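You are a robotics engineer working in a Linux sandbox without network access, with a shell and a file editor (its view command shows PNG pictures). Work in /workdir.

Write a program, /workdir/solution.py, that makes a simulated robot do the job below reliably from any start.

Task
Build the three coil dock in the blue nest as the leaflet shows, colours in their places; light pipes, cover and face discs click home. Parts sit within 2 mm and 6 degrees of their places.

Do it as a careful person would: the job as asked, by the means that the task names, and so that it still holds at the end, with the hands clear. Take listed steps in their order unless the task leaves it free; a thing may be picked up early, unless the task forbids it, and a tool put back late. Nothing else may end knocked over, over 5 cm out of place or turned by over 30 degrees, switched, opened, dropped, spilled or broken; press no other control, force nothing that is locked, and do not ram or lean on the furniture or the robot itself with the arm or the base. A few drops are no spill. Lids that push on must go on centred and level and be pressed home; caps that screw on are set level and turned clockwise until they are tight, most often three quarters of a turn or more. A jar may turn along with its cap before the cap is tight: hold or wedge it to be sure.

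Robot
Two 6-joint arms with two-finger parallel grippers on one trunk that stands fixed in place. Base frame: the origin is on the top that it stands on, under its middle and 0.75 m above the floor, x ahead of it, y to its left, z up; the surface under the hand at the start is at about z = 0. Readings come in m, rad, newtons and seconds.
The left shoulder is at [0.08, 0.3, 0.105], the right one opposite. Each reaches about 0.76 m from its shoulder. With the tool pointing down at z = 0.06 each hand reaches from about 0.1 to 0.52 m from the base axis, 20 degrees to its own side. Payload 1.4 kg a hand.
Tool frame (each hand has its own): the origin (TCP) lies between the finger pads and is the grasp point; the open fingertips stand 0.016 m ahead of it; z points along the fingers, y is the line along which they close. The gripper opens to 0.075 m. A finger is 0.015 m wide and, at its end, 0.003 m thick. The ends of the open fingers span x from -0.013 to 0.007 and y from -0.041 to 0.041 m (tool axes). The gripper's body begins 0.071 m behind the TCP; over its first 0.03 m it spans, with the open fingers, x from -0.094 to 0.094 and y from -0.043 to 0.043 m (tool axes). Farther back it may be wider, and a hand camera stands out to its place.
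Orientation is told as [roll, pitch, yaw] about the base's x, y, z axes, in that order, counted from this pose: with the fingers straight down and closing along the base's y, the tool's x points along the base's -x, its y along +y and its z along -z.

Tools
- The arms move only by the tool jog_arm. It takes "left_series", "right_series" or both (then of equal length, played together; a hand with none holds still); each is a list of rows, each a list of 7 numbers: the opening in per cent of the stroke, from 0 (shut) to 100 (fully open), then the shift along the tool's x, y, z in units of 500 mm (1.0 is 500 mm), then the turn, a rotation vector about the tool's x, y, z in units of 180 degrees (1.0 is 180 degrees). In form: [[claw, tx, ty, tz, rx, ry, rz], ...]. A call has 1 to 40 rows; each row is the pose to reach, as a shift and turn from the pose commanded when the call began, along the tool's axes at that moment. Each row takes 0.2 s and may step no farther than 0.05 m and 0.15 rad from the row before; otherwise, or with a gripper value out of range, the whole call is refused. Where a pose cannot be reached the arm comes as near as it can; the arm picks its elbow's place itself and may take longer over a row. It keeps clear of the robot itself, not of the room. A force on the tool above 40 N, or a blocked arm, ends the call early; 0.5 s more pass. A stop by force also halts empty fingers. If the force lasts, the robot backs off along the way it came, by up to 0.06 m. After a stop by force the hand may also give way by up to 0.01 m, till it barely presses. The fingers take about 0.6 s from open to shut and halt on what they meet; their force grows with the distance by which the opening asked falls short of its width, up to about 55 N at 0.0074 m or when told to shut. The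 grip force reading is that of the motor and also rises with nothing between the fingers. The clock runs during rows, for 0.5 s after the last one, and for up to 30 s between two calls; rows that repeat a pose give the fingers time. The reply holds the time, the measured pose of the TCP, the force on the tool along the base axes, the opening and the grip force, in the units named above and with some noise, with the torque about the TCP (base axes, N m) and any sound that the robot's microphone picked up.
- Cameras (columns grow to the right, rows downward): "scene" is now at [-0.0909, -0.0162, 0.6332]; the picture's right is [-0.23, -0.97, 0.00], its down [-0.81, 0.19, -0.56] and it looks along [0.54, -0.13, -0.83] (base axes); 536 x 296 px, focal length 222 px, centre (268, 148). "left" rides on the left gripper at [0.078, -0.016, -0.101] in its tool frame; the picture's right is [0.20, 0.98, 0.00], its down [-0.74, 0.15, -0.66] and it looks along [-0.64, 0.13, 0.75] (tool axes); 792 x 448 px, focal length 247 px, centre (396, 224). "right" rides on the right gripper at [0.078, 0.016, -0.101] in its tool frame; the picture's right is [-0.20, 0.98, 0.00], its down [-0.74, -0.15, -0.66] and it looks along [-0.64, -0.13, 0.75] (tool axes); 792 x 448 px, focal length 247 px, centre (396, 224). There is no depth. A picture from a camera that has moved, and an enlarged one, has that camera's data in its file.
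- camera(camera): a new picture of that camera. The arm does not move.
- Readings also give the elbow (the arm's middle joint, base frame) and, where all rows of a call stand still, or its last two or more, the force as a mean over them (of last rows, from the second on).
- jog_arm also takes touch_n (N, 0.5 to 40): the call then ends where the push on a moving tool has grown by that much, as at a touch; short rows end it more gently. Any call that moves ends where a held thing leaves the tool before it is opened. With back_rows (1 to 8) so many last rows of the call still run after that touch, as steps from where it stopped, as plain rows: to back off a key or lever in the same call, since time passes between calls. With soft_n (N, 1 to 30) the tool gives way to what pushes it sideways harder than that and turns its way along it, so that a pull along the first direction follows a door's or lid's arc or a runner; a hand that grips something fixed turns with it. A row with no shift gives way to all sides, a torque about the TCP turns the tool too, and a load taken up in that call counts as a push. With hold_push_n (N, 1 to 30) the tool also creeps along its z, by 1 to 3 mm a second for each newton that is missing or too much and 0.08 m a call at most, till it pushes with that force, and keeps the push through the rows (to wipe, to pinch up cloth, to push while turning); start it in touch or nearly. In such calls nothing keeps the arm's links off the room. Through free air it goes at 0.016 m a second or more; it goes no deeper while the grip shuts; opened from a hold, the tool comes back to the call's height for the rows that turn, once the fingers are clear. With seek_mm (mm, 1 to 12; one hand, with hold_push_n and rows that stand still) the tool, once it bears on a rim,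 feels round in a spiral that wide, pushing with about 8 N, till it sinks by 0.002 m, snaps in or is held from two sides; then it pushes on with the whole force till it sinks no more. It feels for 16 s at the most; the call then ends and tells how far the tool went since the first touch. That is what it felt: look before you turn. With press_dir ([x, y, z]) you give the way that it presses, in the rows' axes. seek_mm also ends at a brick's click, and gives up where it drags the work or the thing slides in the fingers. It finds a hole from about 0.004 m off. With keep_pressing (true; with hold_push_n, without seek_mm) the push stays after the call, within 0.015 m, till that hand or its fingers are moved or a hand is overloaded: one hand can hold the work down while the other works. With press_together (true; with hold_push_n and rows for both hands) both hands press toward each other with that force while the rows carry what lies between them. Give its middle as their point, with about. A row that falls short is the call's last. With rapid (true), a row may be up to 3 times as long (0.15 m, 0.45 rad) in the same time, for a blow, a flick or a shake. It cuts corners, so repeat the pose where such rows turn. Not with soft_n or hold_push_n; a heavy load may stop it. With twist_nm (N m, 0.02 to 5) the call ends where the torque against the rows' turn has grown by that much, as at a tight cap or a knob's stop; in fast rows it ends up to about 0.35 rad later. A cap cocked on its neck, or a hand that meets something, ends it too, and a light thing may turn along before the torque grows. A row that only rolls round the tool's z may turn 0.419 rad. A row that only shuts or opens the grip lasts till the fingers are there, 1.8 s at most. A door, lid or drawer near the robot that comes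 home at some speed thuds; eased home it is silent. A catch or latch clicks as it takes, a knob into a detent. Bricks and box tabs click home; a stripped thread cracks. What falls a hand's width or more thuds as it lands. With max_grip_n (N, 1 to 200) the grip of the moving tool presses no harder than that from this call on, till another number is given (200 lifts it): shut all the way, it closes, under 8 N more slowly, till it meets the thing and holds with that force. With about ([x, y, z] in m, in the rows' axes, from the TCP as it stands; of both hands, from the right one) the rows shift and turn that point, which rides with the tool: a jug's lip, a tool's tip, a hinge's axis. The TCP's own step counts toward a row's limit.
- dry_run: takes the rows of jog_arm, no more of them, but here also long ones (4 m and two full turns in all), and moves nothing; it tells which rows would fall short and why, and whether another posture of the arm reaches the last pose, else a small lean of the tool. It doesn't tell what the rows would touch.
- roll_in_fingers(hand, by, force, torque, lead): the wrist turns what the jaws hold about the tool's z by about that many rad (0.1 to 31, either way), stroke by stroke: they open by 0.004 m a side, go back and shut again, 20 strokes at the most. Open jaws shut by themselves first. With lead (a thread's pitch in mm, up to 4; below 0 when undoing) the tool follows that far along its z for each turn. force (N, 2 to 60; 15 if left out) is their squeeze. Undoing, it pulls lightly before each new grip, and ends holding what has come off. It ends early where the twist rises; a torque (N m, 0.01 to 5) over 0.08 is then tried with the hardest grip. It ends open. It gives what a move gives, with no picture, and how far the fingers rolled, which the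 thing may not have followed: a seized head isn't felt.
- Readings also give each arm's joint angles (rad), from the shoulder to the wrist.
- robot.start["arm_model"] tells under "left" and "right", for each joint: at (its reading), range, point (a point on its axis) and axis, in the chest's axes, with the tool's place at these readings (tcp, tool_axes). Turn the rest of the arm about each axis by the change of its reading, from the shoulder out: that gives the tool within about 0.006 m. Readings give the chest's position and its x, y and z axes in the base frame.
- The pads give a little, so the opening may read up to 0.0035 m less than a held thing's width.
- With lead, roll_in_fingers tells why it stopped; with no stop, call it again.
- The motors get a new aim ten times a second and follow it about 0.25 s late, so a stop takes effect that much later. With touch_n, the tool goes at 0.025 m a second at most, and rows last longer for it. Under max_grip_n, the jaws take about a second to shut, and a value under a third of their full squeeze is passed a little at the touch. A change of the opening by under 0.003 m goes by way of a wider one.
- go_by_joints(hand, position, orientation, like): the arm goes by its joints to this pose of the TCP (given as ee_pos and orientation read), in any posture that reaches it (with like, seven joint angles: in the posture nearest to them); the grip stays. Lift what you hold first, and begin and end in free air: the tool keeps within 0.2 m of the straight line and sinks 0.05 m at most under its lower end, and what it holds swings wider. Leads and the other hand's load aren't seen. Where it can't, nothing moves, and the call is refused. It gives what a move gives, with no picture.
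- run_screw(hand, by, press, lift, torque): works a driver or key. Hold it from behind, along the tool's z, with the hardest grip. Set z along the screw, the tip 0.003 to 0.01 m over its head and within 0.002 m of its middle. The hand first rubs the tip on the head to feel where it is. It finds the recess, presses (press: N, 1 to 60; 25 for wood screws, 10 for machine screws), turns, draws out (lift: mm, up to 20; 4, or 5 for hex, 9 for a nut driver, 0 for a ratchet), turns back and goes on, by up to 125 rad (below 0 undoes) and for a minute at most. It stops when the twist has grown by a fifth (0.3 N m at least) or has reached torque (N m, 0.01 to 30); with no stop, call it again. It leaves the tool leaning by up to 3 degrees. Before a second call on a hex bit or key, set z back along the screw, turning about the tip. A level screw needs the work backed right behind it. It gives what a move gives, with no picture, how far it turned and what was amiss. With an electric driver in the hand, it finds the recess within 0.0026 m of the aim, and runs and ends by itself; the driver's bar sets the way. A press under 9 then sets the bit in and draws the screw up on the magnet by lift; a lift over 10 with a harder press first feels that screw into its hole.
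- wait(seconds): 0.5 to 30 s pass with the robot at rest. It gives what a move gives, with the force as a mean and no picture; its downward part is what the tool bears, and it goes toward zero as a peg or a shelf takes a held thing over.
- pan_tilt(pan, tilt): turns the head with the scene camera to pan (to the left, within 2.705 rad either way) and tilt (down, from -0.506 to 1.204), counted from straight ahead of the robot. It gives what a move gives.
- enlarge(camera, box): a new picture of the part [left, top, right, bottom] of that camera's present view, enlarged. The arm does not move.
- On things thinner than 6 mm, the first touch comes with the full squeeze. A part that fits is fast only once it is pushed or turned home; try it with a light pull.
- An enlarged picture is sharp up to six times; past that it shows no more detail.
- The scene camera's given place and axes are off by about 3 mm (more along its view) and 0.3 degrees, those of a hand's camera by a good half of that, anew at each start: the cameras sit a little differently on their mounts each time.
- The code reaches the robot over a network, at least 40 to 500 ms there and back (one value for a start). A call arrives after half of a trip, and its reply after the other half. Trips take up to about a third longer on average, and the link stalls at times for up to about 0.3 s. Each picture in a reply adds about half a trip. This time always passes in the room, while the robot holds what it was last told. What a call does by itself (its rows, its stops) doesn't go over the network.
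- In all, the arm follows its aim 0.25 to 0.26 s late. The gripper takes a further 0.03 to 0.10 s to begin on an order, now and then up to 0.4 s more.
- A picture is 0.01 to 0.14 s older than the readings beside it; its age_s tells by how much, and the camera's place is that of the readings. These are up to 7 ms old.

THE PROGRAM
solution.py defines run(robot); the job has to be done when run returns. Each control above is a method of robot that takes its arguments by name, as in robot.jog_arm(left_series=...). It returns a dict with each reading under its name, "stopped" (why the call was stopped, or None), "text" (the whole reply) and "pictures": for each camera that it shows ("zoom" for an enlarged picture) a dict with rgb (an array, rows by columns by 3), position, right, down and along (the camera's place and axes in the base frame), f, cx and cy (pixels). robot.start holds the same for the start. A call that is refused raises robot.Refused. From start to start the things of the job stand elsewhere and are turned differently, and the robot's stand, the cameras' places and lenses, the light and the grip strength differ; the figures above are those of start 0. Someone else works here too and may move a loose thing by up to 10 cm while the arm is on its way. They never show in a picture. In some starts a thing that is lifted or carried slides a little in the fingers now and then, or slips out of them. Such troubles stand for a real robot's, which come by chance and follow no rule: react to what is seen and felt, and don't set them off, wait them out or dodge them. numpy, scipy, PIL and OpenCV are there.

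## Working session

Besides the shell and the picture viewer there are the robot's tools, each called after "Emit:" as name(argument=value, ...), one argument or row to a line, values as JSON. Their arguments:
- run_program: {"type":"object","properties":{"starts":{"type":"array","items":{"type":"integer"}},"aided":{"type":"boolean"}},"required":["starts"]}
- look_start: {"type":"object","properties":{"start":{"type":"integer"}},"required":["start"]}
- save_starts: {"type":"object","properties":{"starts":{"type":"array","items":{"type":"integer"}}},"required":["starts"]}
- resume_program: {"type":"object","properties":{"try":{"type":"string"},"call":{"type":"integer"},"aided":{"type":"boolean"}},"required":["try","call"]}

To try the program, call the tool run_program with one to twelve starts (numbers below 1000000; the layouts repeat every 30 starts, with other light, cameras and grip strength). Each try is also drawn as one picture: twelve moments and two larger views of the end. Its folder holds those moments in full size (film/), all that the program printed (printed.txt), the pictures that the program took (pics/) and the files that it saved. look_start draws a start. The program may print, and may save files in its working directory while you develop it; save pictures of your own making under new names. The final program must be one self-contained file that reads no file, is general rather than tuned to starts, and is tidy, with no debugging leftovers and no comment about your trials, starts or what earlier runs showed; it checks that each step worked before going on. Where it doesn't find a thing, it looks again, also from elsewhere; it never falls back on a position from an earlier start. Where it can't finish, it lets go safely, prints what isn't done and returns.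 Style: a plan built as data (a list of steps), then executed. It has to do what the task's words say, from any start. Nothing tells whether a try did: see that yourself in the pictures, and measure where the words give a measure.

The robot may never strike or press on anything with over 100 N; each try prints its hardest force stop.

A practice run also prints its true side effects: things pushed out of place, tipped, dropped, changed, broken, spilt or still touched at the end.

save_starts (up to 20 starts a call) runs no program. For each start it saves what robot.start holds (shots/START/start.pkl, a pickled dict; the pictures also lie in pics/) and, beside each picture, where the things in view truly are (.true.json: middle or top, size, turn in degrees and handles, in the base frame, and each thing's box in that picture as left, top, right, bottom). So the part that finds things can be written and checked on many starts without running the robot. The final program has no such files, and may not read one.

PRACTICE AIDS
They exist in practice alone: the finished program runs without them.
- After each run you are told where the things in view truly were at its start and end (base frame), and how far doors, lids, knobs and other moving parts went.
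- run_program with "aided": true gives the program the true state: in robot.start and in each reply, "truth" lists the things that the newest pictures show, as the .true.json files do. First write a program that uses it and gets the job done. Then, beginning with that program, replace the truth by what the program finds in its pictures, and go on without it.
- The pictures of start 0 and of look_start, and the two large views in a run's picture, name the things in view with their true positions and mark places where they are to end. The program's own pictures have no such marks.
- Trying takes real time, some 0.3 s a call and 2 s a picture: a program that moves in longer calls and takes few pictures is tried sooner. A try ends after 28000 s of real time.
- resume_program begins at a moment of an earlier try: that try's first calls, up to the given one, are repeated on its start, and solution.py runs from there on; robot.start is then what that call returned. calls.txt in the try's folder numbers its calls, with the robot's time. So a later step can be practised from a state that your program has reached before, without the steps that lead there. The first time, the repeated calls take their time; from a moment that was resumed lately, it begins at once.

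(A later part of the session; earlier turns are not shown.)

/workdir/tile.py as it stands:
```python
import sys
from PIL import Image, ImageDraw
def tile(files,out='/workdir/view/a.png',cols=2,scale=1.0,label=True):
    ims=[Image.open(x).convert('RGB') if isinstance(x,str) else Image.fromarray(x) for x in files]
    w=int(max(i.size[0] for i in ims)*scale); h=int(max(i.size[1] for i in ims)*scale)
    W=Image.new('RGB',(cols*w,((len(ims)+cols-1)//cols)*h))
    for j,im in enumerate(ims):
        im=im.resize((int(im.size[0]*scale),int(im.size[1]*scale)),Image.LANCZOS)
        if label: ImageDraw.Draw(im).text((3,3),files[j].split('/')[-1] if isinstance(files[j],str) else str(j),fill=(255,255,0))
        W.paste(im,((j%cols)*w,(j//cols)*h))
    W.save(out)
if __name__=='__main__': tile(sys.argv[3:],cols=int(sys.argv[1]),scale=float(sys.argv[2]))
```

View /workdir/runs/039_start259/film.png

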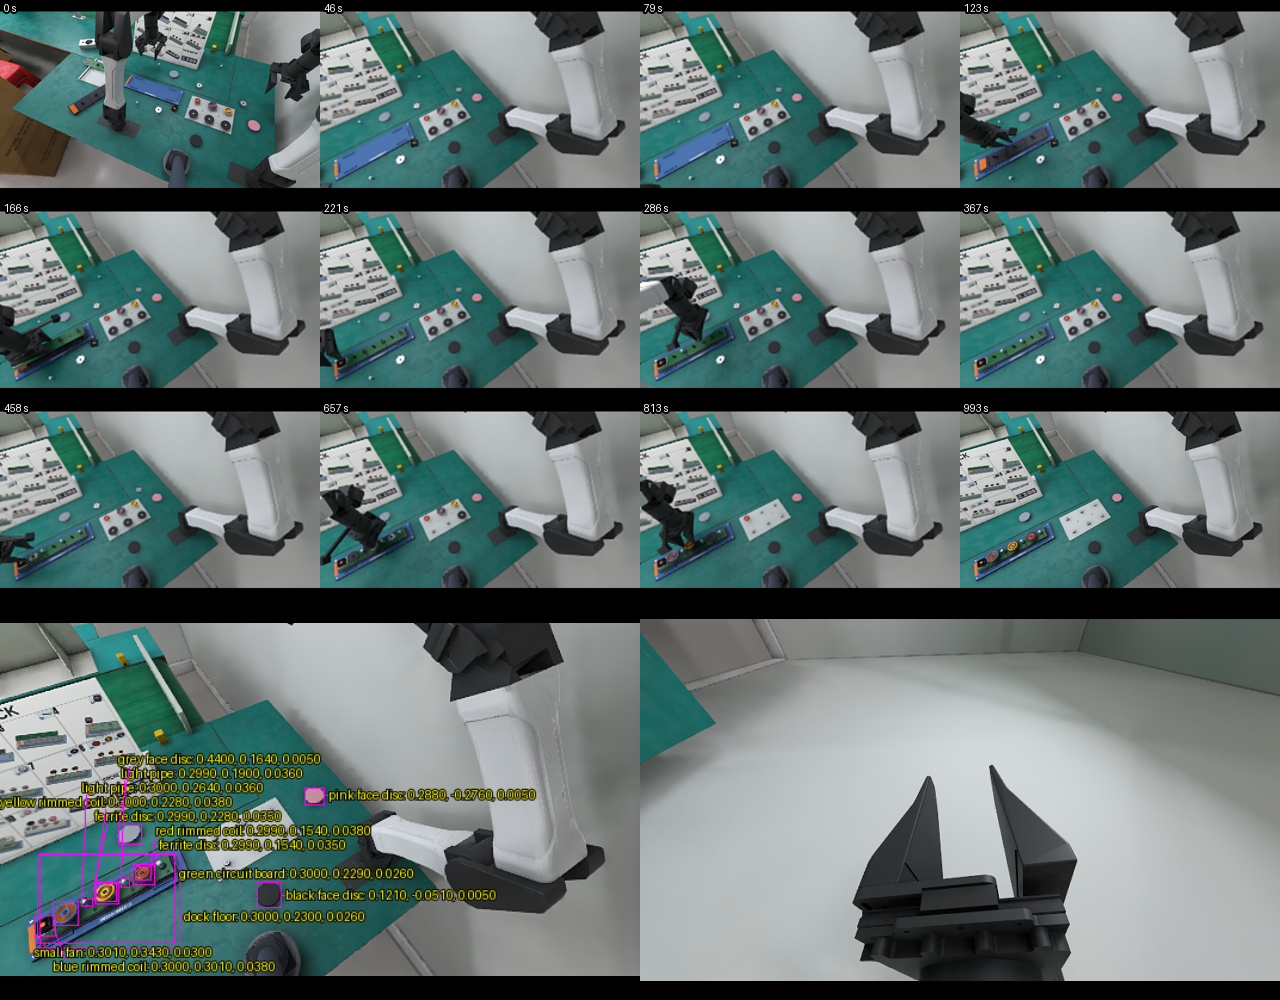

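```bash
cd /workdir && cat dev.py && cat /tmp/s1.py
```

```text
import glob,pickle,sys,time
for _f in sorted(glob.glob('/workdir/src/*.py')): exec(compile(open(_f).read(),_f,'exec'))
sys.path.insert(0,'/workdir')
from tile import tile
np.set_printoptions(precision=3,suppress=True,linewidth=200)
def overlay(fitter,where,gamma=0.7,only=None):
    out=[]
    seen={id(p):r for p,r in fitter.seen(where)}
    for p in fitter.pictures:
        if only is not None and not only(p): continue
        im=(255*(p.rgb/255.)**gamma).astype('uint8').copy()
        if id(p) in seen:
            for u,v in p.project(apply(where,seen[id(p)][:,:3])):
                cv2.circle(im,(int((u-.5)*16),int((v-.5)*16)),14,(255,0,0),-1,cv2.LINE_AA,4)
        out.append(im)
    return out
def rectify(pics,where,x0,x1,y0,y1,z,ppm=5,gamma=0.7):
    X,Y=np.meshgrid(np.arange(x0,x1,1/ppm),np.arange(y1,y0,-1/ppm)); P=apply(where,np.stack([X,Y,X*0+z],-1)*MM)
    out=np.zeros(X.shape+(3,))
    for p in sorted(pics,key=lambda p:p.f):
        px=p.project(P); m=p.inside(px,1); out[m]=p.colours(px)[m]
    out=(255*(out/255)**gamma).astype('uint8')
    for x in range(int(np.ceil(x0/10))*10,int(x1),10):
        u=int((x-x0)*ppm); cv2.line(out,(u,0),(u,6),(255,255,0)); 
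        if x%20==0: cv2.putText(out,str(x),(u-10,18),0,0.35,(255,255,0))
    for y in range(int(np.ceil(y0/10))*10,int(y1),10):
        v=int((y1-y)*ppm); cv2.line(out,(0,v),(6,v),(255,255,0)); cv2.putText(out,str(y),(8,v+4),0,0.35,(255,255,0))
    return out
def shape_fit(make,params,views,free,reach=(1.0,0.6,0.4,0.3,0.2,0.2,0.2),sig=2.0):
    """views: list of [pictures, where, blinds]; joint fit of poses and shape params"""
    params=dict(params); p0=dict(params); n=len(free)
    for w in reach:
        A=np.eye(n)/sig**2; b=np.array([(p0[k]-params[k])/sig**2 for k in free]); keep=[]
        for v in views:
            pics,where,bl=v; sh=make(**params); F=Fitter(pics,sh,bl); eye=inverse(where)[:3,3]
            def allrows(s):
                s.hides=lambda pts,e,grow=0:np.zeros(len(pts),bool); s.edges=[e*np.r_[np.ones(12),0] for e in s.edges]; return s.samples(eye)
            base=allrows(make(**params)); D=[]
            for k in free:
                r=allrows(make(**{**params,k:params[k]+1e-6})); 
                if len(r)!=len(base): r=allrows(make(**{**params,k:params[k]-1e-6})); D.append((base[:,:3]-r[:,:3])/1e-6)
                else: D.append((r[:,:3]-base[:,:3])/1e-6)
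            D=np.array(D); index={tuple(r):i for i,r in enumerate(base)}
            Hh=np.zeros((6+n,6+n)); g=np.zeros(6+n)
            for pic,rows,pull,miss,trust,sigma in F.matches(where,w*MM):
                i=[index[tuple(r)] for r in rows]
                J=np.c_[pull,np.einsum('knj,nj->nk',D[:,i],pull[:,3:])]; wt=trust/(sigma+.5)**2
                Hh+=(J*wt[:,None]).T@J; g+=J.T@(wt*miss)
            Hp=Hh[:6,:6]+np.linalg.inv(spread_of(.03,.03,.005,.005)); K=np.linalg.solve(Hp,np.c_[Hh[:6,6:],g[:6]])
            A+=Hh[6:,6:]-Hh[6:,:6]@K[:,:n]; b+=g[6:]-Hh[6:,:6]@K[:,n]; keep.append(K)
        d=np.linalg.solve(A,b)
        for k,x in zip(free,d): params[k]+=x
        for v,K in zip(views,keep): v[1]=moved(v[1],K[:,n]-K[:,:n]@d)
    sd=np.sqrt(np.diag(np.linalg.inv(A)))
    print(' '.join('%s=%.2f(%.2f)'%(k,params[k],s) for k,s in zip(free,sd)))
    return params
def pics_of(s): return [Picture(s['full'])]+[Picture(z) for z in s['zoom']]
def unraw(d):
    T=d['pose']; return Picture(dict(rgb=cv2.imdecode(d['png'],1),f=d['f'],cx=d['c'][0],cy=d['c'][1],right=T[:3,0],down=T[:3,1],along=T[:3,2],position=T[:3,3]))
def save(im,name='a'): cv2.imwrite('/workdir/view/%s.png'%name,np.clip(im,0,255).astype('uint8')[...,::-1])
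KINDS = {"dock floor": FLOOR, "green circuit board": BOARD, "small fan": FAN, "light pipe": PIPE, "finned heat sink": SINK, "ferrite disc": FERRITE, "blue rimmed coil": COILS[0], "yellow rimmed coil": COILS[1], "red rimmed coil": COILS[2], "white dock cover": COVER, "black face disc": FACES[0], "grey face disc": FACES[1], "pink face disc": FACES[2]}
def truth_things(T):
    out=[]
    for t in T:
        k=KINDS.get(t['name'])
        if k: out.append((k,level(*t["centre"][:2], t["centre"][2] - .016 if k is FLOOR else t["foot_top_z"][0], t["yaw"] * DEG),t['tilt']))
    f=[w[:3,3] for k,w,_ in out if k is FERRITE]
    if len(f)==3: out.append((NEST,level(f[0][0]+.063,max(p[1] for p in f)+.235,0,-90*DEG),0))
    return out
def surveys():
    for f in sorted(glob.glob('/workdir/runs/*/survey.pkl')): yield f.split('/')[-2],pickle.load(open(f,'rb'))
def sightings(pattern='011*',kind=None):
    for f in sorted(glob.glob('/workdir/runs/%s/ov/*.pkl'%pattern)):
        d=pickle.load(open(f,'rb'))
        if kind and not d['kind'].endswith(kind): continue
        d['name']=f.split('/')[-3].replace('_start','_')+':'+f[-7:-4]; d['pictures']=[unraw(p) for p in d['pics']]; B=[]
        for b in d['blinds']:
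            s=Shape()
            if isinstance(b[0],np.ndarray): s=Balls(b[0])
            else: s.solids=[Hull(h,[]) for h in b[0]]+[Drum(x[:2],*x[2:]) for x in b[1]] if len(b)==3 else [Hull(x[0],[Drum(*h) for h in x[1]]) if len(x)==2 else Drum(*x) for x in b[0]]
            B.append((s,b[-1]))
        d['blinds']=B; yield d
def state(name,call):
    kinds={k.name:k for k in [NEST,LEAFLET]+[s.kind for s in PLAN]}
    class U(pickle.Unpickler):
        def persistent_load(self,p): return None if p[0]=='robot' else kinds[p[1]] if p[0]=='kind' else kinds[p[1]].shape if p[0]=='shape' else globals()[p[1]]
    return U(open('/workdir/runs/%s/state%d.pkl'%(name.replace('_','_start'),call),'rb')).load()
def one(name):
    run,n=name.split(':'); f='/workdir/runs/%s/ov/%03d.pkl'%(run.replace('_','_start'),int(n))
    d=pickle.load(open(f,'rb')); d['name']=name; d['pictures']=[unraw(p) for p in d['pics']]; B=[]
    for b in d['blinds']:
        s=Shape()
        if isinstance(b[0],np.ndarray): s=Balls(b[0])
        else: s.solids=[Hull(x[0],[Drum(*h) for h in x[1]]) if len(x)==2 else Drum(*x) for x in b[0]]
        B.append((s,b[-1]))
    d['blinds']=B; return d
import re
def before(pattern,mark,what,back=1):
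    "names of the sightings of `what` that come `back` sightings before each log line matching mark"
    for f in sorted(glob.glob('/workdir/runs/%s/log.txt'%pattern)):
        seen=[]
        for l in open(f):
            m=re.search(r'see#(\d+) \S+ (.*?) (HELD)? ?(OK|FAIL)',l)
            if m and re.search(what,l): seen.append(int(m[1]))
            if re.search(mark,l) and len(seen)>=back: yield '%s:%d'%(f.split('/')[-2].replace('_start','_'),seen[-back]),l
def shape_fit2(make,params,views,free,reach=(0.6,0.4,0.3,0.2,0.2,0.2),sig=1.0):
    "views: [pictures, where, blinds, guess, spread]; poses have priors"
    params=dict(params); p0=dict(params); n=len(free)
    for w in reach:
        A=np.eye(n)/sig**2; b=np.array([(p0[k]-params[k])/sig**2 for k in free]); keep=[]
        for v in views:
            pics,where,bl,guess,spread=v; sh=make(**params); F=Fitter(pics,sh,bl); eye=inverse(where)[:3,3]
            def allrows(s):
                s.hides=lambda pts,e,grow=0:np.zeros(len(pts),bool); s.edges=[e*np.r_[np.ones(12),0] for e in s.edges]; return s.samples(eye)
            base=allrows(make(**params)); D=[]
            for k in free:
                r=allrows(make(**{**params,k:params[k]+1e-6}))
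                if len(r)!=len(base): r=allrows(make(**{**params,k:params[k]-1e-6})); D.append((base[:,:3]-r[:,:3])/1e-6)
                else: D.append((r[:,:3]-base[:,:3])/1e-6)
            D=np.array(D); index={tuple(r):i for i,r in enumerate(base)}
            Hh=np.zeros((6+n,6+n)); g=np.zeros(6+n)
            for pic,rows,pull,miss,trust,sigma in F.matches(where,w*MM):
                i=[index[tuple(r)] for r in rows]
                J=np.c_[pull,np.einsum('knj,nj->nk',D[:,i],pull[:,3:])]; wt=trust/(sigma+.5)**2
                Hh+=(J*wt[:,None]).T@J; g+=J.T@(wt*miss)
            P=np.linalg.inv(spread); g[:6]-=P@step_between(guess,where)
            K=np.linalg.solve(Hh[:6,:6]+P,np.c_[Hh[:6,6:],g[:6]])
            A+=Hh[6:,6:]-Hh[6:,:6]@K[:,:n]; b+=g[6:]-Hh[6:,:6]@K[:,n]; keep.append(K)
        d=np.linalg.solve(A,b)
        for k,x in zip(free,d): params[k]+=x
        for v,K in zip(views,keep): v[1]=moved(v[1],K[:,n]-K[:,:n]@d)
    sd=np.sqrt(np.diag(np.linalg.inv(A)))
    print(' '.join('%s=%.2f(%.2f)'%(k,params[k],s) for k,s in zip(free,sd)))
    return params
def crop_overlay(d,shape,where,half=100,k=3,gamma=.5):
    F=Fitter(d['pictures'],shape,d['blinds']); p=F.pictures[0]; pts=p.project(apply(where,shape.corners()))
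    c=(pts.min(0)+pts.max(0))/2; r=np.ptp(pts,axis=0).max()/2*1.15; k=2*half*k/(2*r); n=int(2*r*k)
    M=np.array([[k,0,-(c[0]-r-.5)*k-.5],[0,k,-(c[1]-r-.5)*k-.5]])
    crop=cv2.warpAffine((255*(p.rgb/255.)**gamma).astype('uint8'),M,(round(2*r*k),round(2*r*k)),flags=cv2.INTER_CUBIC)
    for pic,rows in F.seen(where):
        for u,v in p.project(apply(where,rows[:,:3])): cv2.circle(crop,(int(((u-c[0]+r)*k-.5)*16),int(((v-c[1]+r)*k-.5)*16)),20,(255,0,0),-1,cv2.LINE_AA,4)
    cv2.putText(crop,d['name'],(5,20),0,.6,(255,255,0)); return crop
def grid(ims,cols):
    ims=ims+[ims[0]*0]*(-len(ims)%cols); save(np.vstack([np.hstack(ims[i:i+cols]) for i in range(0,len(ims),cols)]))
exec(open('/workdir/dev.py').read())
B=state('035_219',278); R=B.room; arm=B.arms[0]
th=min(B.all_of(PIPE),key=lambda t:abs(t.pose[0,3]-.124)); R.spurned.clear(); rows=[]
for gi,grip in enumerate(PIPE.grips):
  for pitch in PITCHES:
    for yaw in np.radians(range(0,360,15)):
        g=rolled(grasp_pose(grip,yaw,pitch),grip); c=R.stance_cost(arm,th,th.pose,grip,g,hover_of(th,grip))
        if c<np.inf:
            path=[R.reach(arm,drawn_back(th.pose@g,h),.01) for h in (0,.011,.034)]
            rows.append((c+3*gi+2.5*(pitch/.5)**2,gi,pitch/DEG,yaw_of(th.pose@g@pose(TOOL_DOWN))/DEG,c,*[guard_gap(arm,j)/MM for j in path]))
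print(np.array(sorted(rows)).round(1)[:25])
```

```bash
cd /workdir && cat src/80_work.py
```

```text
# ---------------------------------------------------------------- the work

ATTEMPTS = 8
HANDY = 6
PUSHES = 3, 5, 7, 9
FLUSH, DRAG = 1.5 * MM, 45 * MM
SEATED = spread_of(0.7 * DEG, 0.7 * DEG, 0.4 * MM, 0.7 * MM)
NESTED = spread_of(2 * DEG, 0.7 * DEG, 1.5 * MM, 1.5 * MM)
UNSEATED = spread_of(6 * DEG, 3 * DEG, 2 * MM, 4 * MM)
SLID = np.diag(np.square([1 * DEG, 7 * DEG, 3 * DEG, 3 * MM, 0.5 * MM, 3 * MM]))


def misfit(kind, seat, place):
    """How far a part is from its seat at its worst end: sideways, and in height."""
    step = step_between(twin(seat, place, kind.period), place)
    length, width = np.array(kind.size[:2]) * MM
    return (np.linalg.norm(step[3:5]) + abs(step[2]) * length,
            abs(step[5]) + np.hypot(step[0] * width, step[1] * length))


def overhang(arm):
    """How far the hand reaches below the foot of the part that it holds."""
    balls = placed_balls(inverse(arm.held.pose), hand_balls(arm, arm.grip.width * MM))
    return max(0, (balls[:, 3] - balls[:, 2]).max())


class Builder(Scene):
    """Carries out the steps of the plan."""

    def __init__(self, robot):
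        super().__init__(robot)
        self.clicking, self.unheard = [], []

    @property
    def all_clicked(self):
        """Whether every clicking part up to the present step has been heard to go home and stay."""
        return self.link.clicks >= len(self.clicking)

    # ---- taking and leaving a part

    def see_held(self, arm, pictures=None):
        """Finds out how the part lies in the fingers; it may have slid."""
        thing = arm.held
        carry = carry_steps(thing.pose)
        doubt = carry @ SLID @ carry.T
        if not (pictures and self.sight(arm, pictures, thing, doubt)
                or self.look(arm, thing, 4 * MM, doubt) or self.look(arm, thing, 12 * MM, 5 * doubt)):
            raise Trouble(f"the {thing.kind.name} is not seen in the fingers")

    def approach(self, carry):
        """Brings the open hand over a part and looks. Tells whether it lies as the plan had it."""
        arm, thing, kind = carry.arm, carry.thing, carry.thing.kind
        self.find_bearings(arm)
        arm.opening = min(STROKE, carry.grip.width * MM + 2 * SPARE + 0.02)
        self.go(arm, drawn_back(carry.source @ carry.grasp, hover_of(thing, carry.grip)))
        if not self.look(arm, thing, 15 * MM, PUSHED, least=0.7):
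            self.lose(thing)
            raise Trouble(f"the {kind.name} is not where it was seen")
        if kind.long:
            self.tell_ends(arm, thing)
        off = step_between(carry.source, twin(thing.pose, carry.source, kind.period))
        return np.abs(off[:3]).max() < 4 * DEG and np.abs(off[3:]).max() < 12 * MM

    def take(self, carry):
        arm, grip, thing, kind = carry.arm, carry.grip, carry.thing, carry.thing.kind
        hover, opening = hover_of(thing, grip), min(STROKE, grip.width * MM + 2 * SPARE)

        def tool_at(height):
            return drawn_back(twin(thing.pose, carry.source, kind.period) @ carry.grasp, height)

        arm.opening = opening
        for height, margin in ((hover - 17 * MM, 5 * MM), (1.5 * MM if grip.push else 0, 3 * MM)):
            arm.line(tool_at(height), 5 * MM)
            if not self.look(arm, thing, margin):
                self.lose(thing)
                raise Trouble(f"the {kind.name} has moved")
        for tolerance in (1.2 * MM, 2 * MM, 2 * MM):
            if not grip.push and np.linalg.norm((arm.tool - tool_at(0))[:3, 3] * (1, 1, 1.3)) > tolerance:
                arm.line(tool_at(0))
        if grip.push:
            arm.line(tool_at(0), free=False, push=grip.push)
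        if (arm.tool - tool_at(0))[2, 3] > max(2.5, 0.3 * (grip.top - grip.tips)) * MM:
            raise Trouble(f"the fingers do not get down beside the {kind.name}")
        arm.set_opening(0, max_grip_n=kind.squeeze)
        if not arm.closed_on(grip):
            arm.set_opening(opening)
            self.belief.loosen(thing, PUSHED / 4)
            raise Trouble(f"the fingers did not close on the {kind.name}")
        self.attach(arm, thing, grip)
        arm.rise(hover)
        self.see_held(arm)

    def attach(self, arm, thing, grip):
        """The part now rides with the tool, centred and squared by the fingers."""
        terms = [(thing, np.eye(6)), (arm, arm.pull(thing.pose))]
        held = inverse(rolled(inverse(thing.pose) @ arm.tool, grip, -1))
        held[1, 3] -= apply(held, grip.middle)[1]
        thing.pose, thing.holder, arm.held, arm.grip = held, arm, thing, grip
        self.belief.renew(thing, spread_of(1 * DEG, 1.5 * DEG, 0.6 * MM, 0.4 * MM), terms)

    def let_go(self, arm):
        """Opens the fingers a little and lifts them over the part."""
        thing, place = arm.held, arm.held.place
        self.belief.renew(thing, spread_of(1 * DEG, 1 * DEG, 1 * MM, 1 * MM),
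                          [(thing, np.eye(6)), (arm, -arm.pull(place))])
        thing.pose, thing.holder, arm.held = place, None, None
        arm.set_opening(arm.grip.width * MM + 8 * MM)
        arm.rise(hover_of(thing, arm.grip) - 6 * MM)

    def set_down(self, arm, tool):
        """Stands the part on the bench, about where it would be with the tool in that pose."""
        def landing():
            place = tool @ arm.held.pose
            return level(*place[:2, 3], overhang(arm), yaw_of(place)) @ inverse(arm.held.pose)

        self.go(arm, drawn_back(landing(), 20 * MM))
        with suppress(Trouble):
            self.see_held(arm)
        arm.line(landing(), 3 * MM, free=False, push=4)
        self.let_go(arm)

    def set_aside(self, arm):
        """Stands the part on a free spot of the bench that the arm can reach as it holds it."""
        thing, grasp, options = arm.held, inverse(arm.held.pose), []
        for spot in self.free_spots(thing.kind, thing.place[:3, 3]):
            for yaw in np.arange(0, WHOLE, thing.kind.period or 15 * DEG):
                frame = spot @ level(0, 0, overhang(arm) + MM, yaw)
                options.append((self.room.stance_cost(arm, thing, frame, arm.grip, grasp, 25 * MM), frame))
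            if min(cost for cost, _ in options) < 4:
                break
        cost, frame = min(options, key=lambda option: option[0], default=(np.inf, None))
        if cost == np.inf:
            raise Trouble(f"there is no room to put the {thing.kind.name} down")
        self.set_down(arm, frame @ grasp)

    def lower(self, arm):
        """As a last resort, sets the part down on whatever lies under it."""
        carried = np.vstack([part_balls(arm.held.kind, arm.held.pose), hand_balls(arm, arm.grip.width * MM)])
        for _ in range(10):
            if (gap := self.room.gaps(placed_balls(arm.tool, carried)).min()) > 1.5 * MM:
                arm.line(shifted(arm.tool, -min(gap, 30 * MM) * UP), 3 * MM)
        self.let_go(arm)

    def plan_drag(self, thing):
        """A way to draw a flat part a little toward the dock over free bench, or None."""
        kind, spots = thing.kind, np.vstack([np.zeros(3), circle(0.6 * MM, 0, 8) * thing.kind.size])
        touches = self.room.touches(thing, thing.pose, spots, PITCHES, (0, 20, -20))
        for shift in sorted(circle(DRAG, 0), key=lambda shift: shift @ (thing.pose - self.dock.pose)[:3, 3]):
            frames = [shifted(thing.pose, share * shift) for share in (0.5, 1)]
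            for touch in touches if all(self.is_free(kind, frame, 0, 0.85, [thing]) for frame in frames) else ():
                if all(self.room.stance_cost(touch.arm, thing, frame, touch.grip, touch.grasp, 25 * MM) < np.inf
                       for frame in frames):
                    return touch._replace(target=frames[-1])
        return None

    def drag(self, carry):
        """Slides a part over the bench, with the shut fingers pressed on its top."""
        arm, thing, shift = carry.arm, carry.thing, (carry.target - carry.source)[:3, 3]
        self.find_bearings(arm)
        arm.opening = 0
        self.go(arm, drawn_back(carry.source @ carry.grasp, 25 * MM))
        self.look(arm, thing, 15 * MM, PUSHED)
        tool = twin(thing.pose, carry.source, thing.kind.period) @ carry.grasp
        arm.line(tool, 3 * MM, free=False, push=5)
        if np.linalg.norm((arm.tool - tool)[:3, 3]) > 6 * MM:
            raise Trouble(f"the fingers do not get on to the {thing.kind.name}")
        arm.line(shifted(arm.tool, shift), 3 * MM, free=False, push=5, bearing=True)
        arm.rise(25 * MM)
        thing.pose = shifted(thing.pose, 0.7 * shift)
        self.belief.loosen(thing, PUSHED)
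        if not self.look(arm, thing, 25 * MM, 4 * PUSHED, least=0.7):
            self.lose(thing)

    def draw_out(self, things):
        """Looks again at parts that no arm can take, and drags one that is truly there into the open."""
        for thing in things:
            arm = self.watch(thing.pose[:3, 3])
            if not (arm and self.look(arm, thing, 15 * MM, PUSHED, least=0.7)):
                self.lose(thing)
            elif thing.kind not in (FLOOR, BOARD, PIPE) and (carry := self.plan_drag(thing)):
                self.drag(carry)
                return

    # ---- bringing a part to its seat

    def clearance(self, step):
        """How high over its seat a part is clear of its guides and of the dock."""
        over_all = self.dock.shape.bounds[1, 2] - (NEST_TOP + step.z) * MM
        return max(step.kind.entry * MM, over_all if step.kind.long else 0)

    def relay(self, thing, target, rise, yaw_step=15):
        """A carry to a spot on the bench from which a part can be brought on to the target."""
        options, tried = [], []
        if self.room.carry(thing, thing.pose, thing.pose, 25 * MM, PITCHES, yaw_step) is None:
            return None
        for spot in self.free_spots(thing.kind, 0.6 * target[:3, 3] + 0.4 * thing.pose[:3, 3]):
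            if any(np.abs(step_between(spot, other) / np.repeat([0.4, 0.06], 3)).max() < 1 for other in tried):
                continue
            tried.append(spot)
            first = self.room.carry(thing, thing.pose, spot, 25 * MM, PITCHES, yaw_step)
            onward = first and self.room.carry(thing, spot, target, rise)
            if onward:
                options.append(first._replace(cost=first.cost + onward.cost + 2))
            if len(options) > 2 or len(tried) > 40:
                break
        return cheapest(options)

    def choose(self, things, target, rise):
        """The best carry of one of the things: to the bench, if none to the target is handy."""
        best = cheapest(self.room.carry(thing, thing.pose, target, rise) for thing in things)
        for thing in things:
            if best is None or best.cost > HANDY:
                best = cheapest([best, self.relay(thing, target, rise)])
        return best or cheapest(self.relay(thing, target, rise, yaw_step=5) for thing in things)

    def fetch(self, step):
        """Takes up a part for the step, and gives the carry that brings it to its seat."""
        kind, target = step.kind, above(self.seat_of(step), step.kind.drop * MM)
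        rise = self.clearance(step) + 14 * MM
        if self.missing()[kind]:
            self.survey(kind)
        things = [thing for thing in self.all_of(kind) if self.on_dock(thing.pose)] or self.all_of(kind)
        for _ in range(5):
            if (carry := self.choose(things, target, rise)) is None:
                self.draw_out(things)
                raise Trouble(f"no {kind.name} lay where an arm could take it")
            things = [carry.thing]
            if self.approach(carry):
                self.take(carry)
                if self.on_dock(carry.target):
                    return carry
                self.set_down(carry.arm, carry.target @ carry.grasp)
        raise Trouble(f"the {kind.name} does not lie still")

    # ---- seating a part

    def see_dock(self, arm):
        """One picture of the dock, and of the part in the hand, to learn where the dock is."""
        length = np.linspace(-0.155, 0.155, 32)
        points = apply(self.dock.pose, [(x, y, 0.015) for x in length for y in (-0.045, 0.045)])
        local = apply(inverse(arm.camera), points)
        shown = (local[:, 2] > 0.05) & (np.abs(local[:, :2]) < local[:, 2:] * (0.95, 0.55)).all(1)
        hidden = arm.held and arm.held.kind.long
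        for _ in range(2):
            pictures = [arm.picture(None if hidden else np.vstack([points[shown], arm.tool[:3, 3]]))]
            if self.sight(arm, pictures, self.dock):
                return pictures
        raise Trouble("the dock is not seen clearly")

    def insert(self, step, carry, nudge):
        """Lines the part up over its seat and lowers it in, with a nudge. Tells whether it is home."""
        arm, thing, kind = carry.arm, carry.thing, step.kind
        clear, drop = self.clearance(step), kind.drop * MM

        def seat():
            return twin(self.seat_of(step), carry.target @ carry.grasp @ thing.pose, kind.period)

        def tool_at(height):
            return above(seat(), height) @ inverse(thing.pose)

        def look():
            self.see_held(arm, self.see_dock(arm))
            return misfit(kind, seat(), thing.place)

        if thing.place[2, 3] > seat()[2, 3] + clear + 8 * MM or not self.on_dock(thing.place):
            if kind in (BOARD, COVER):
                self.peep(arm, tool_at(clear + 14 * MM))
            self.go(arm, tool_at(clear + 14 * MM))
            look()
        arm.line(tool_at(clear + 4 * MM), 4 * MM)
        for turn_of in range(5):
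            if look()[0] < 0.6 * MM + 0.002 * kind.size[0] * MM and (turn_of or clear <= kind.entry * MM):
                break
            arm.line(tool_at((kind.entry + 3) * MM), 4 * MM)
        depth, clicks = max(drop, min(kind.entry - 5, 0.55 * kind.entry) * MM), self.link.clicks
        arm.line(shifted(tool_at(depth), nudge), 2 * MM, free=False)
        if depth > drop + 3 * MM and look()[1] > (depth + kind.entry * MM) / 2:
            return False
        for push in PUSHES if kind.spots else [0 if drop else 3]:
            if self.link.clicks <= clicks:
                arm.line(shifted(tool_at(drop), nudge), 3 * MM, free=False, push=push)
        if self.link.clicks > clicks:
            return True
        aside, high = look()
        return (aside < (2.5 if kind.spots or kind.long else 1.7) * MM
                and high < drop + (4 if kind.spots or kind.entry > 8 else 2.2) * MM)

    def peep(self, arm, tool):
        """Stops beside the dock on the way in, while the part in the hand does not yet hide it."""
        for side in sorted((-1, 1), key=lambda side: side * tool[:3, 1] @ self.dock.pose[:3, 1] * SIDE[arm.name]):
            beside = shifted(tool, side * 0.06 * self.dock.pose[:3, 1])
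            if self.room.reach(arm, beside) is not None:
                self.go(arm, beside)
                self.see_dock(arm)
                return

    def press(self, step, x):
        """Presses lightly with the shut fingers on a spot of a part in the dock, until it clicks."""
        kind, seat = step.kind, self.seat_of(step)
        thing = next((thing for thing in self.all_of(kind) if self.on_dock(thing.pose)), Thing(kind, seat))
        if touch := cheapest(self.room.touches(thing, seat, [(x * MM, 0)])):
            arm, grasp = touch.arm, touch.grasp
            self.find_bearings(arm)
            arm.opening = 0
            self.go(arm, above(seat, 15 * MM) @ grasp)
            self.see_dock(arm)
            arm.line(above(self.seat_of(step), 4 * MM) @ grasp, 4 * MM)
            for push in PUSHES:
                if not self.all_clicked:
                    arm.line(self.seat_of(step) @ grasp, 2 * MM, free=False, push=push)
            arm.rise(25 * MM)

    def secure(self, step, thing):
        """While a click is owing, presses on the clicking parts, the newest first."""
        for earlier in 2 * self.clicking[::-1]:
            for x in earlier.kind.spots:
                if not self.all_clicked:
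                    self.press(earlier, x)
        if not self.all_clicked:
            arm = self.watch(thing.pose[:3, 3])
            if step.kind.spots and not (arm and self.check(arm, step, thing) < FLUSH):
                raise Trouble(f"the {step.kind.name} has not clicked home")
            self.unheard.append(step.kind.name)
            self.link.clicks = len(self.clicking)

    def check(self, arm, step, thing, least=0.55):
        """Makes sure by eye that the part lies in its seat. Gives how high it stands."""
        kind = thing.kind
        spread, limits = (NESTED, (1.5, 2.2)) if kind is FLOOR else (SEATED, (2, 4 if kind.spots else 2.4))
        thing.pose = twin(self.seat_of(step), thing.pose, kind.period)
        self.belief.renew(thing, spread, [(self.dock, carry_steps(inverse(self.dock.pose) @ thing.pose))])
        self.see_dock(arm)
        if not self.look(arm, thing, 5 * MM, UNSEATED, least=least, gain=0.03):
            self.lose(thing)
            raise Trouble(f"the {kind.name} is not seen in its place")
        aside, high = misfit(kind, self.seat_of(step), thing.pose)
        if not (kind.spots and self.all_clicked) and (aside > limits[0] * MM or high > limits[1] * MM):
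            raise Trouble(f"the {kind.name} does not sit right")
        return high

    def review(self, step):
        """After trouble at the dock: the part, if a fresh look finds it in its seat after all."""
        kind, seat = step.kind, self.seat_of(step)
        things = [thing for thing in self.all_of(kind) if misfit(kind, seat, thing.pose)[0] < 0.02]
        lost = any(k is kind and np.linalg.norm(point - seat[:3, 3]) < 0.08 for _, k, point in self.hints)
        if not (things or lost) or not (arm := self.watch(seat[:3, 3])):
            return None
        if not things:
            things = [Thing(kind, seat)]
            self.things += things
        try:
            high = self.check(arm, step, things[0], FAIR)
        except Trouble:
            return None
        return things[0] if high < FLUSH or self.all_clicked else None

    def place(self, step):
        """Brings a part and seats it. If it catches, it is nudged toward its seat the next time.

        The floor may ride on a ridge at an end of the nest, which shows only from farther off.
        """
        carry, nudge = self.fetch(step), np.zeros(3)
        for _ in range(2):
            if self.insert(step, carry, nudge):
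                self.let_go(carry.arm)
                onlooker = self.watch(self.dock.pose[:3, 3]) if step.kind is FLOOR else None
                self.check(onlooker or carry.arm, step, carry.thing)
                return carry.thing
            nudge = np.clip(0.6 * (self.seat_of(step) - carry.thing.place)[:3, 3] * (1, 1, 0), -MM, MM)
        raise Trouble(f"the {step.kind.name} does not go in")

    def fit(self, step):
        """Does one step of the plan. The part then counts as a piece of the dock."""
        self.clicking = [earlier for earlier in PLAN[:PLAN.index(step) + 1] if earlier.kind.spots]
        thing = self.review(step) or self.place(step)
        for arm in self.arms:
            if (lacking := self.dock.shape.bounds[1, 2] + 0.025 - arm.tool[2, 3]) > 0:
                arm.rise(lacking)
        self.secure(step, thing)
        self.forget(thing)
        self.fitted.append(step)
        self.room.spurned.clear()
        self.dock.shape.add(thing.shape, step.x, NEST_TOP + step.z, edges=step.kind is not SINK)

    # ---- going through the plan

    def recover(self):
        """After some trouble, gets both hands clear and empty."""
        self.link.call("wait", seconds=0.5)
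        for arm in self.arms:
            if arm.held and not arm.closed_on(arm.grip):
                self.lose(arm.held)
                arm.set_opening(arm.grip.width * MM + SPARE)
            if arm.tool[2, 3] < 0.12:
                self.room.spurned.append(arm.tool)
                arm.rise(30 * MM)
            if arm.held:
                self.set_aside(arm)

    def persist(self, job, *arguments):
        """Does a job, beginning it again after any trouble."""
        for attempt in range(ATTEMPTS):
            try:
                if attempt:
                    self.recover()
                return job(*arguments)
            except Trouble as trouble:
                print(f"Trouble: {trouble}.")
        raise Trouble(f"gave up after {ATTEMPTS} attempts")

    def prepare(self):
        for arm in self.arms:
            if not arm.calibrated and not arm.calibrate():
                raise Trouble(f"the {arm.name} hand's camera does not see its fingers")
        self.survey(PLAN[0].kind)
        self.dock.shape = nest_shape()

    def withdraw(self):
        with suppress(Trouble):
            self.recover()
        for arm in self.arms:
            if arm.held:
                self.lower(arm)
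            self.park(arm)


def run(robot):
    builder = Builder(robot)
    try:
        builder.persist(builder.prepare)
        for step in PLAN:
            builder.persist(builder.fit, step)
    except Trouble as trouble:
        print(f"Stopped: {trouble}.")
    try:
        builder.persist(builder.withdraw)
    except Trouble:
        print("The hands could not be withdrawn.")
    if builder.unheard:
        print(f"A click stayed owing after the {', '.join(builder.unheard)}: a part may be loose.")
    left = ", ".join(step.kind.name for step in PLAN[len(builder.fitted):])
    print(f"Not fitted: {left}." if left else "All parts are fitted.")
```

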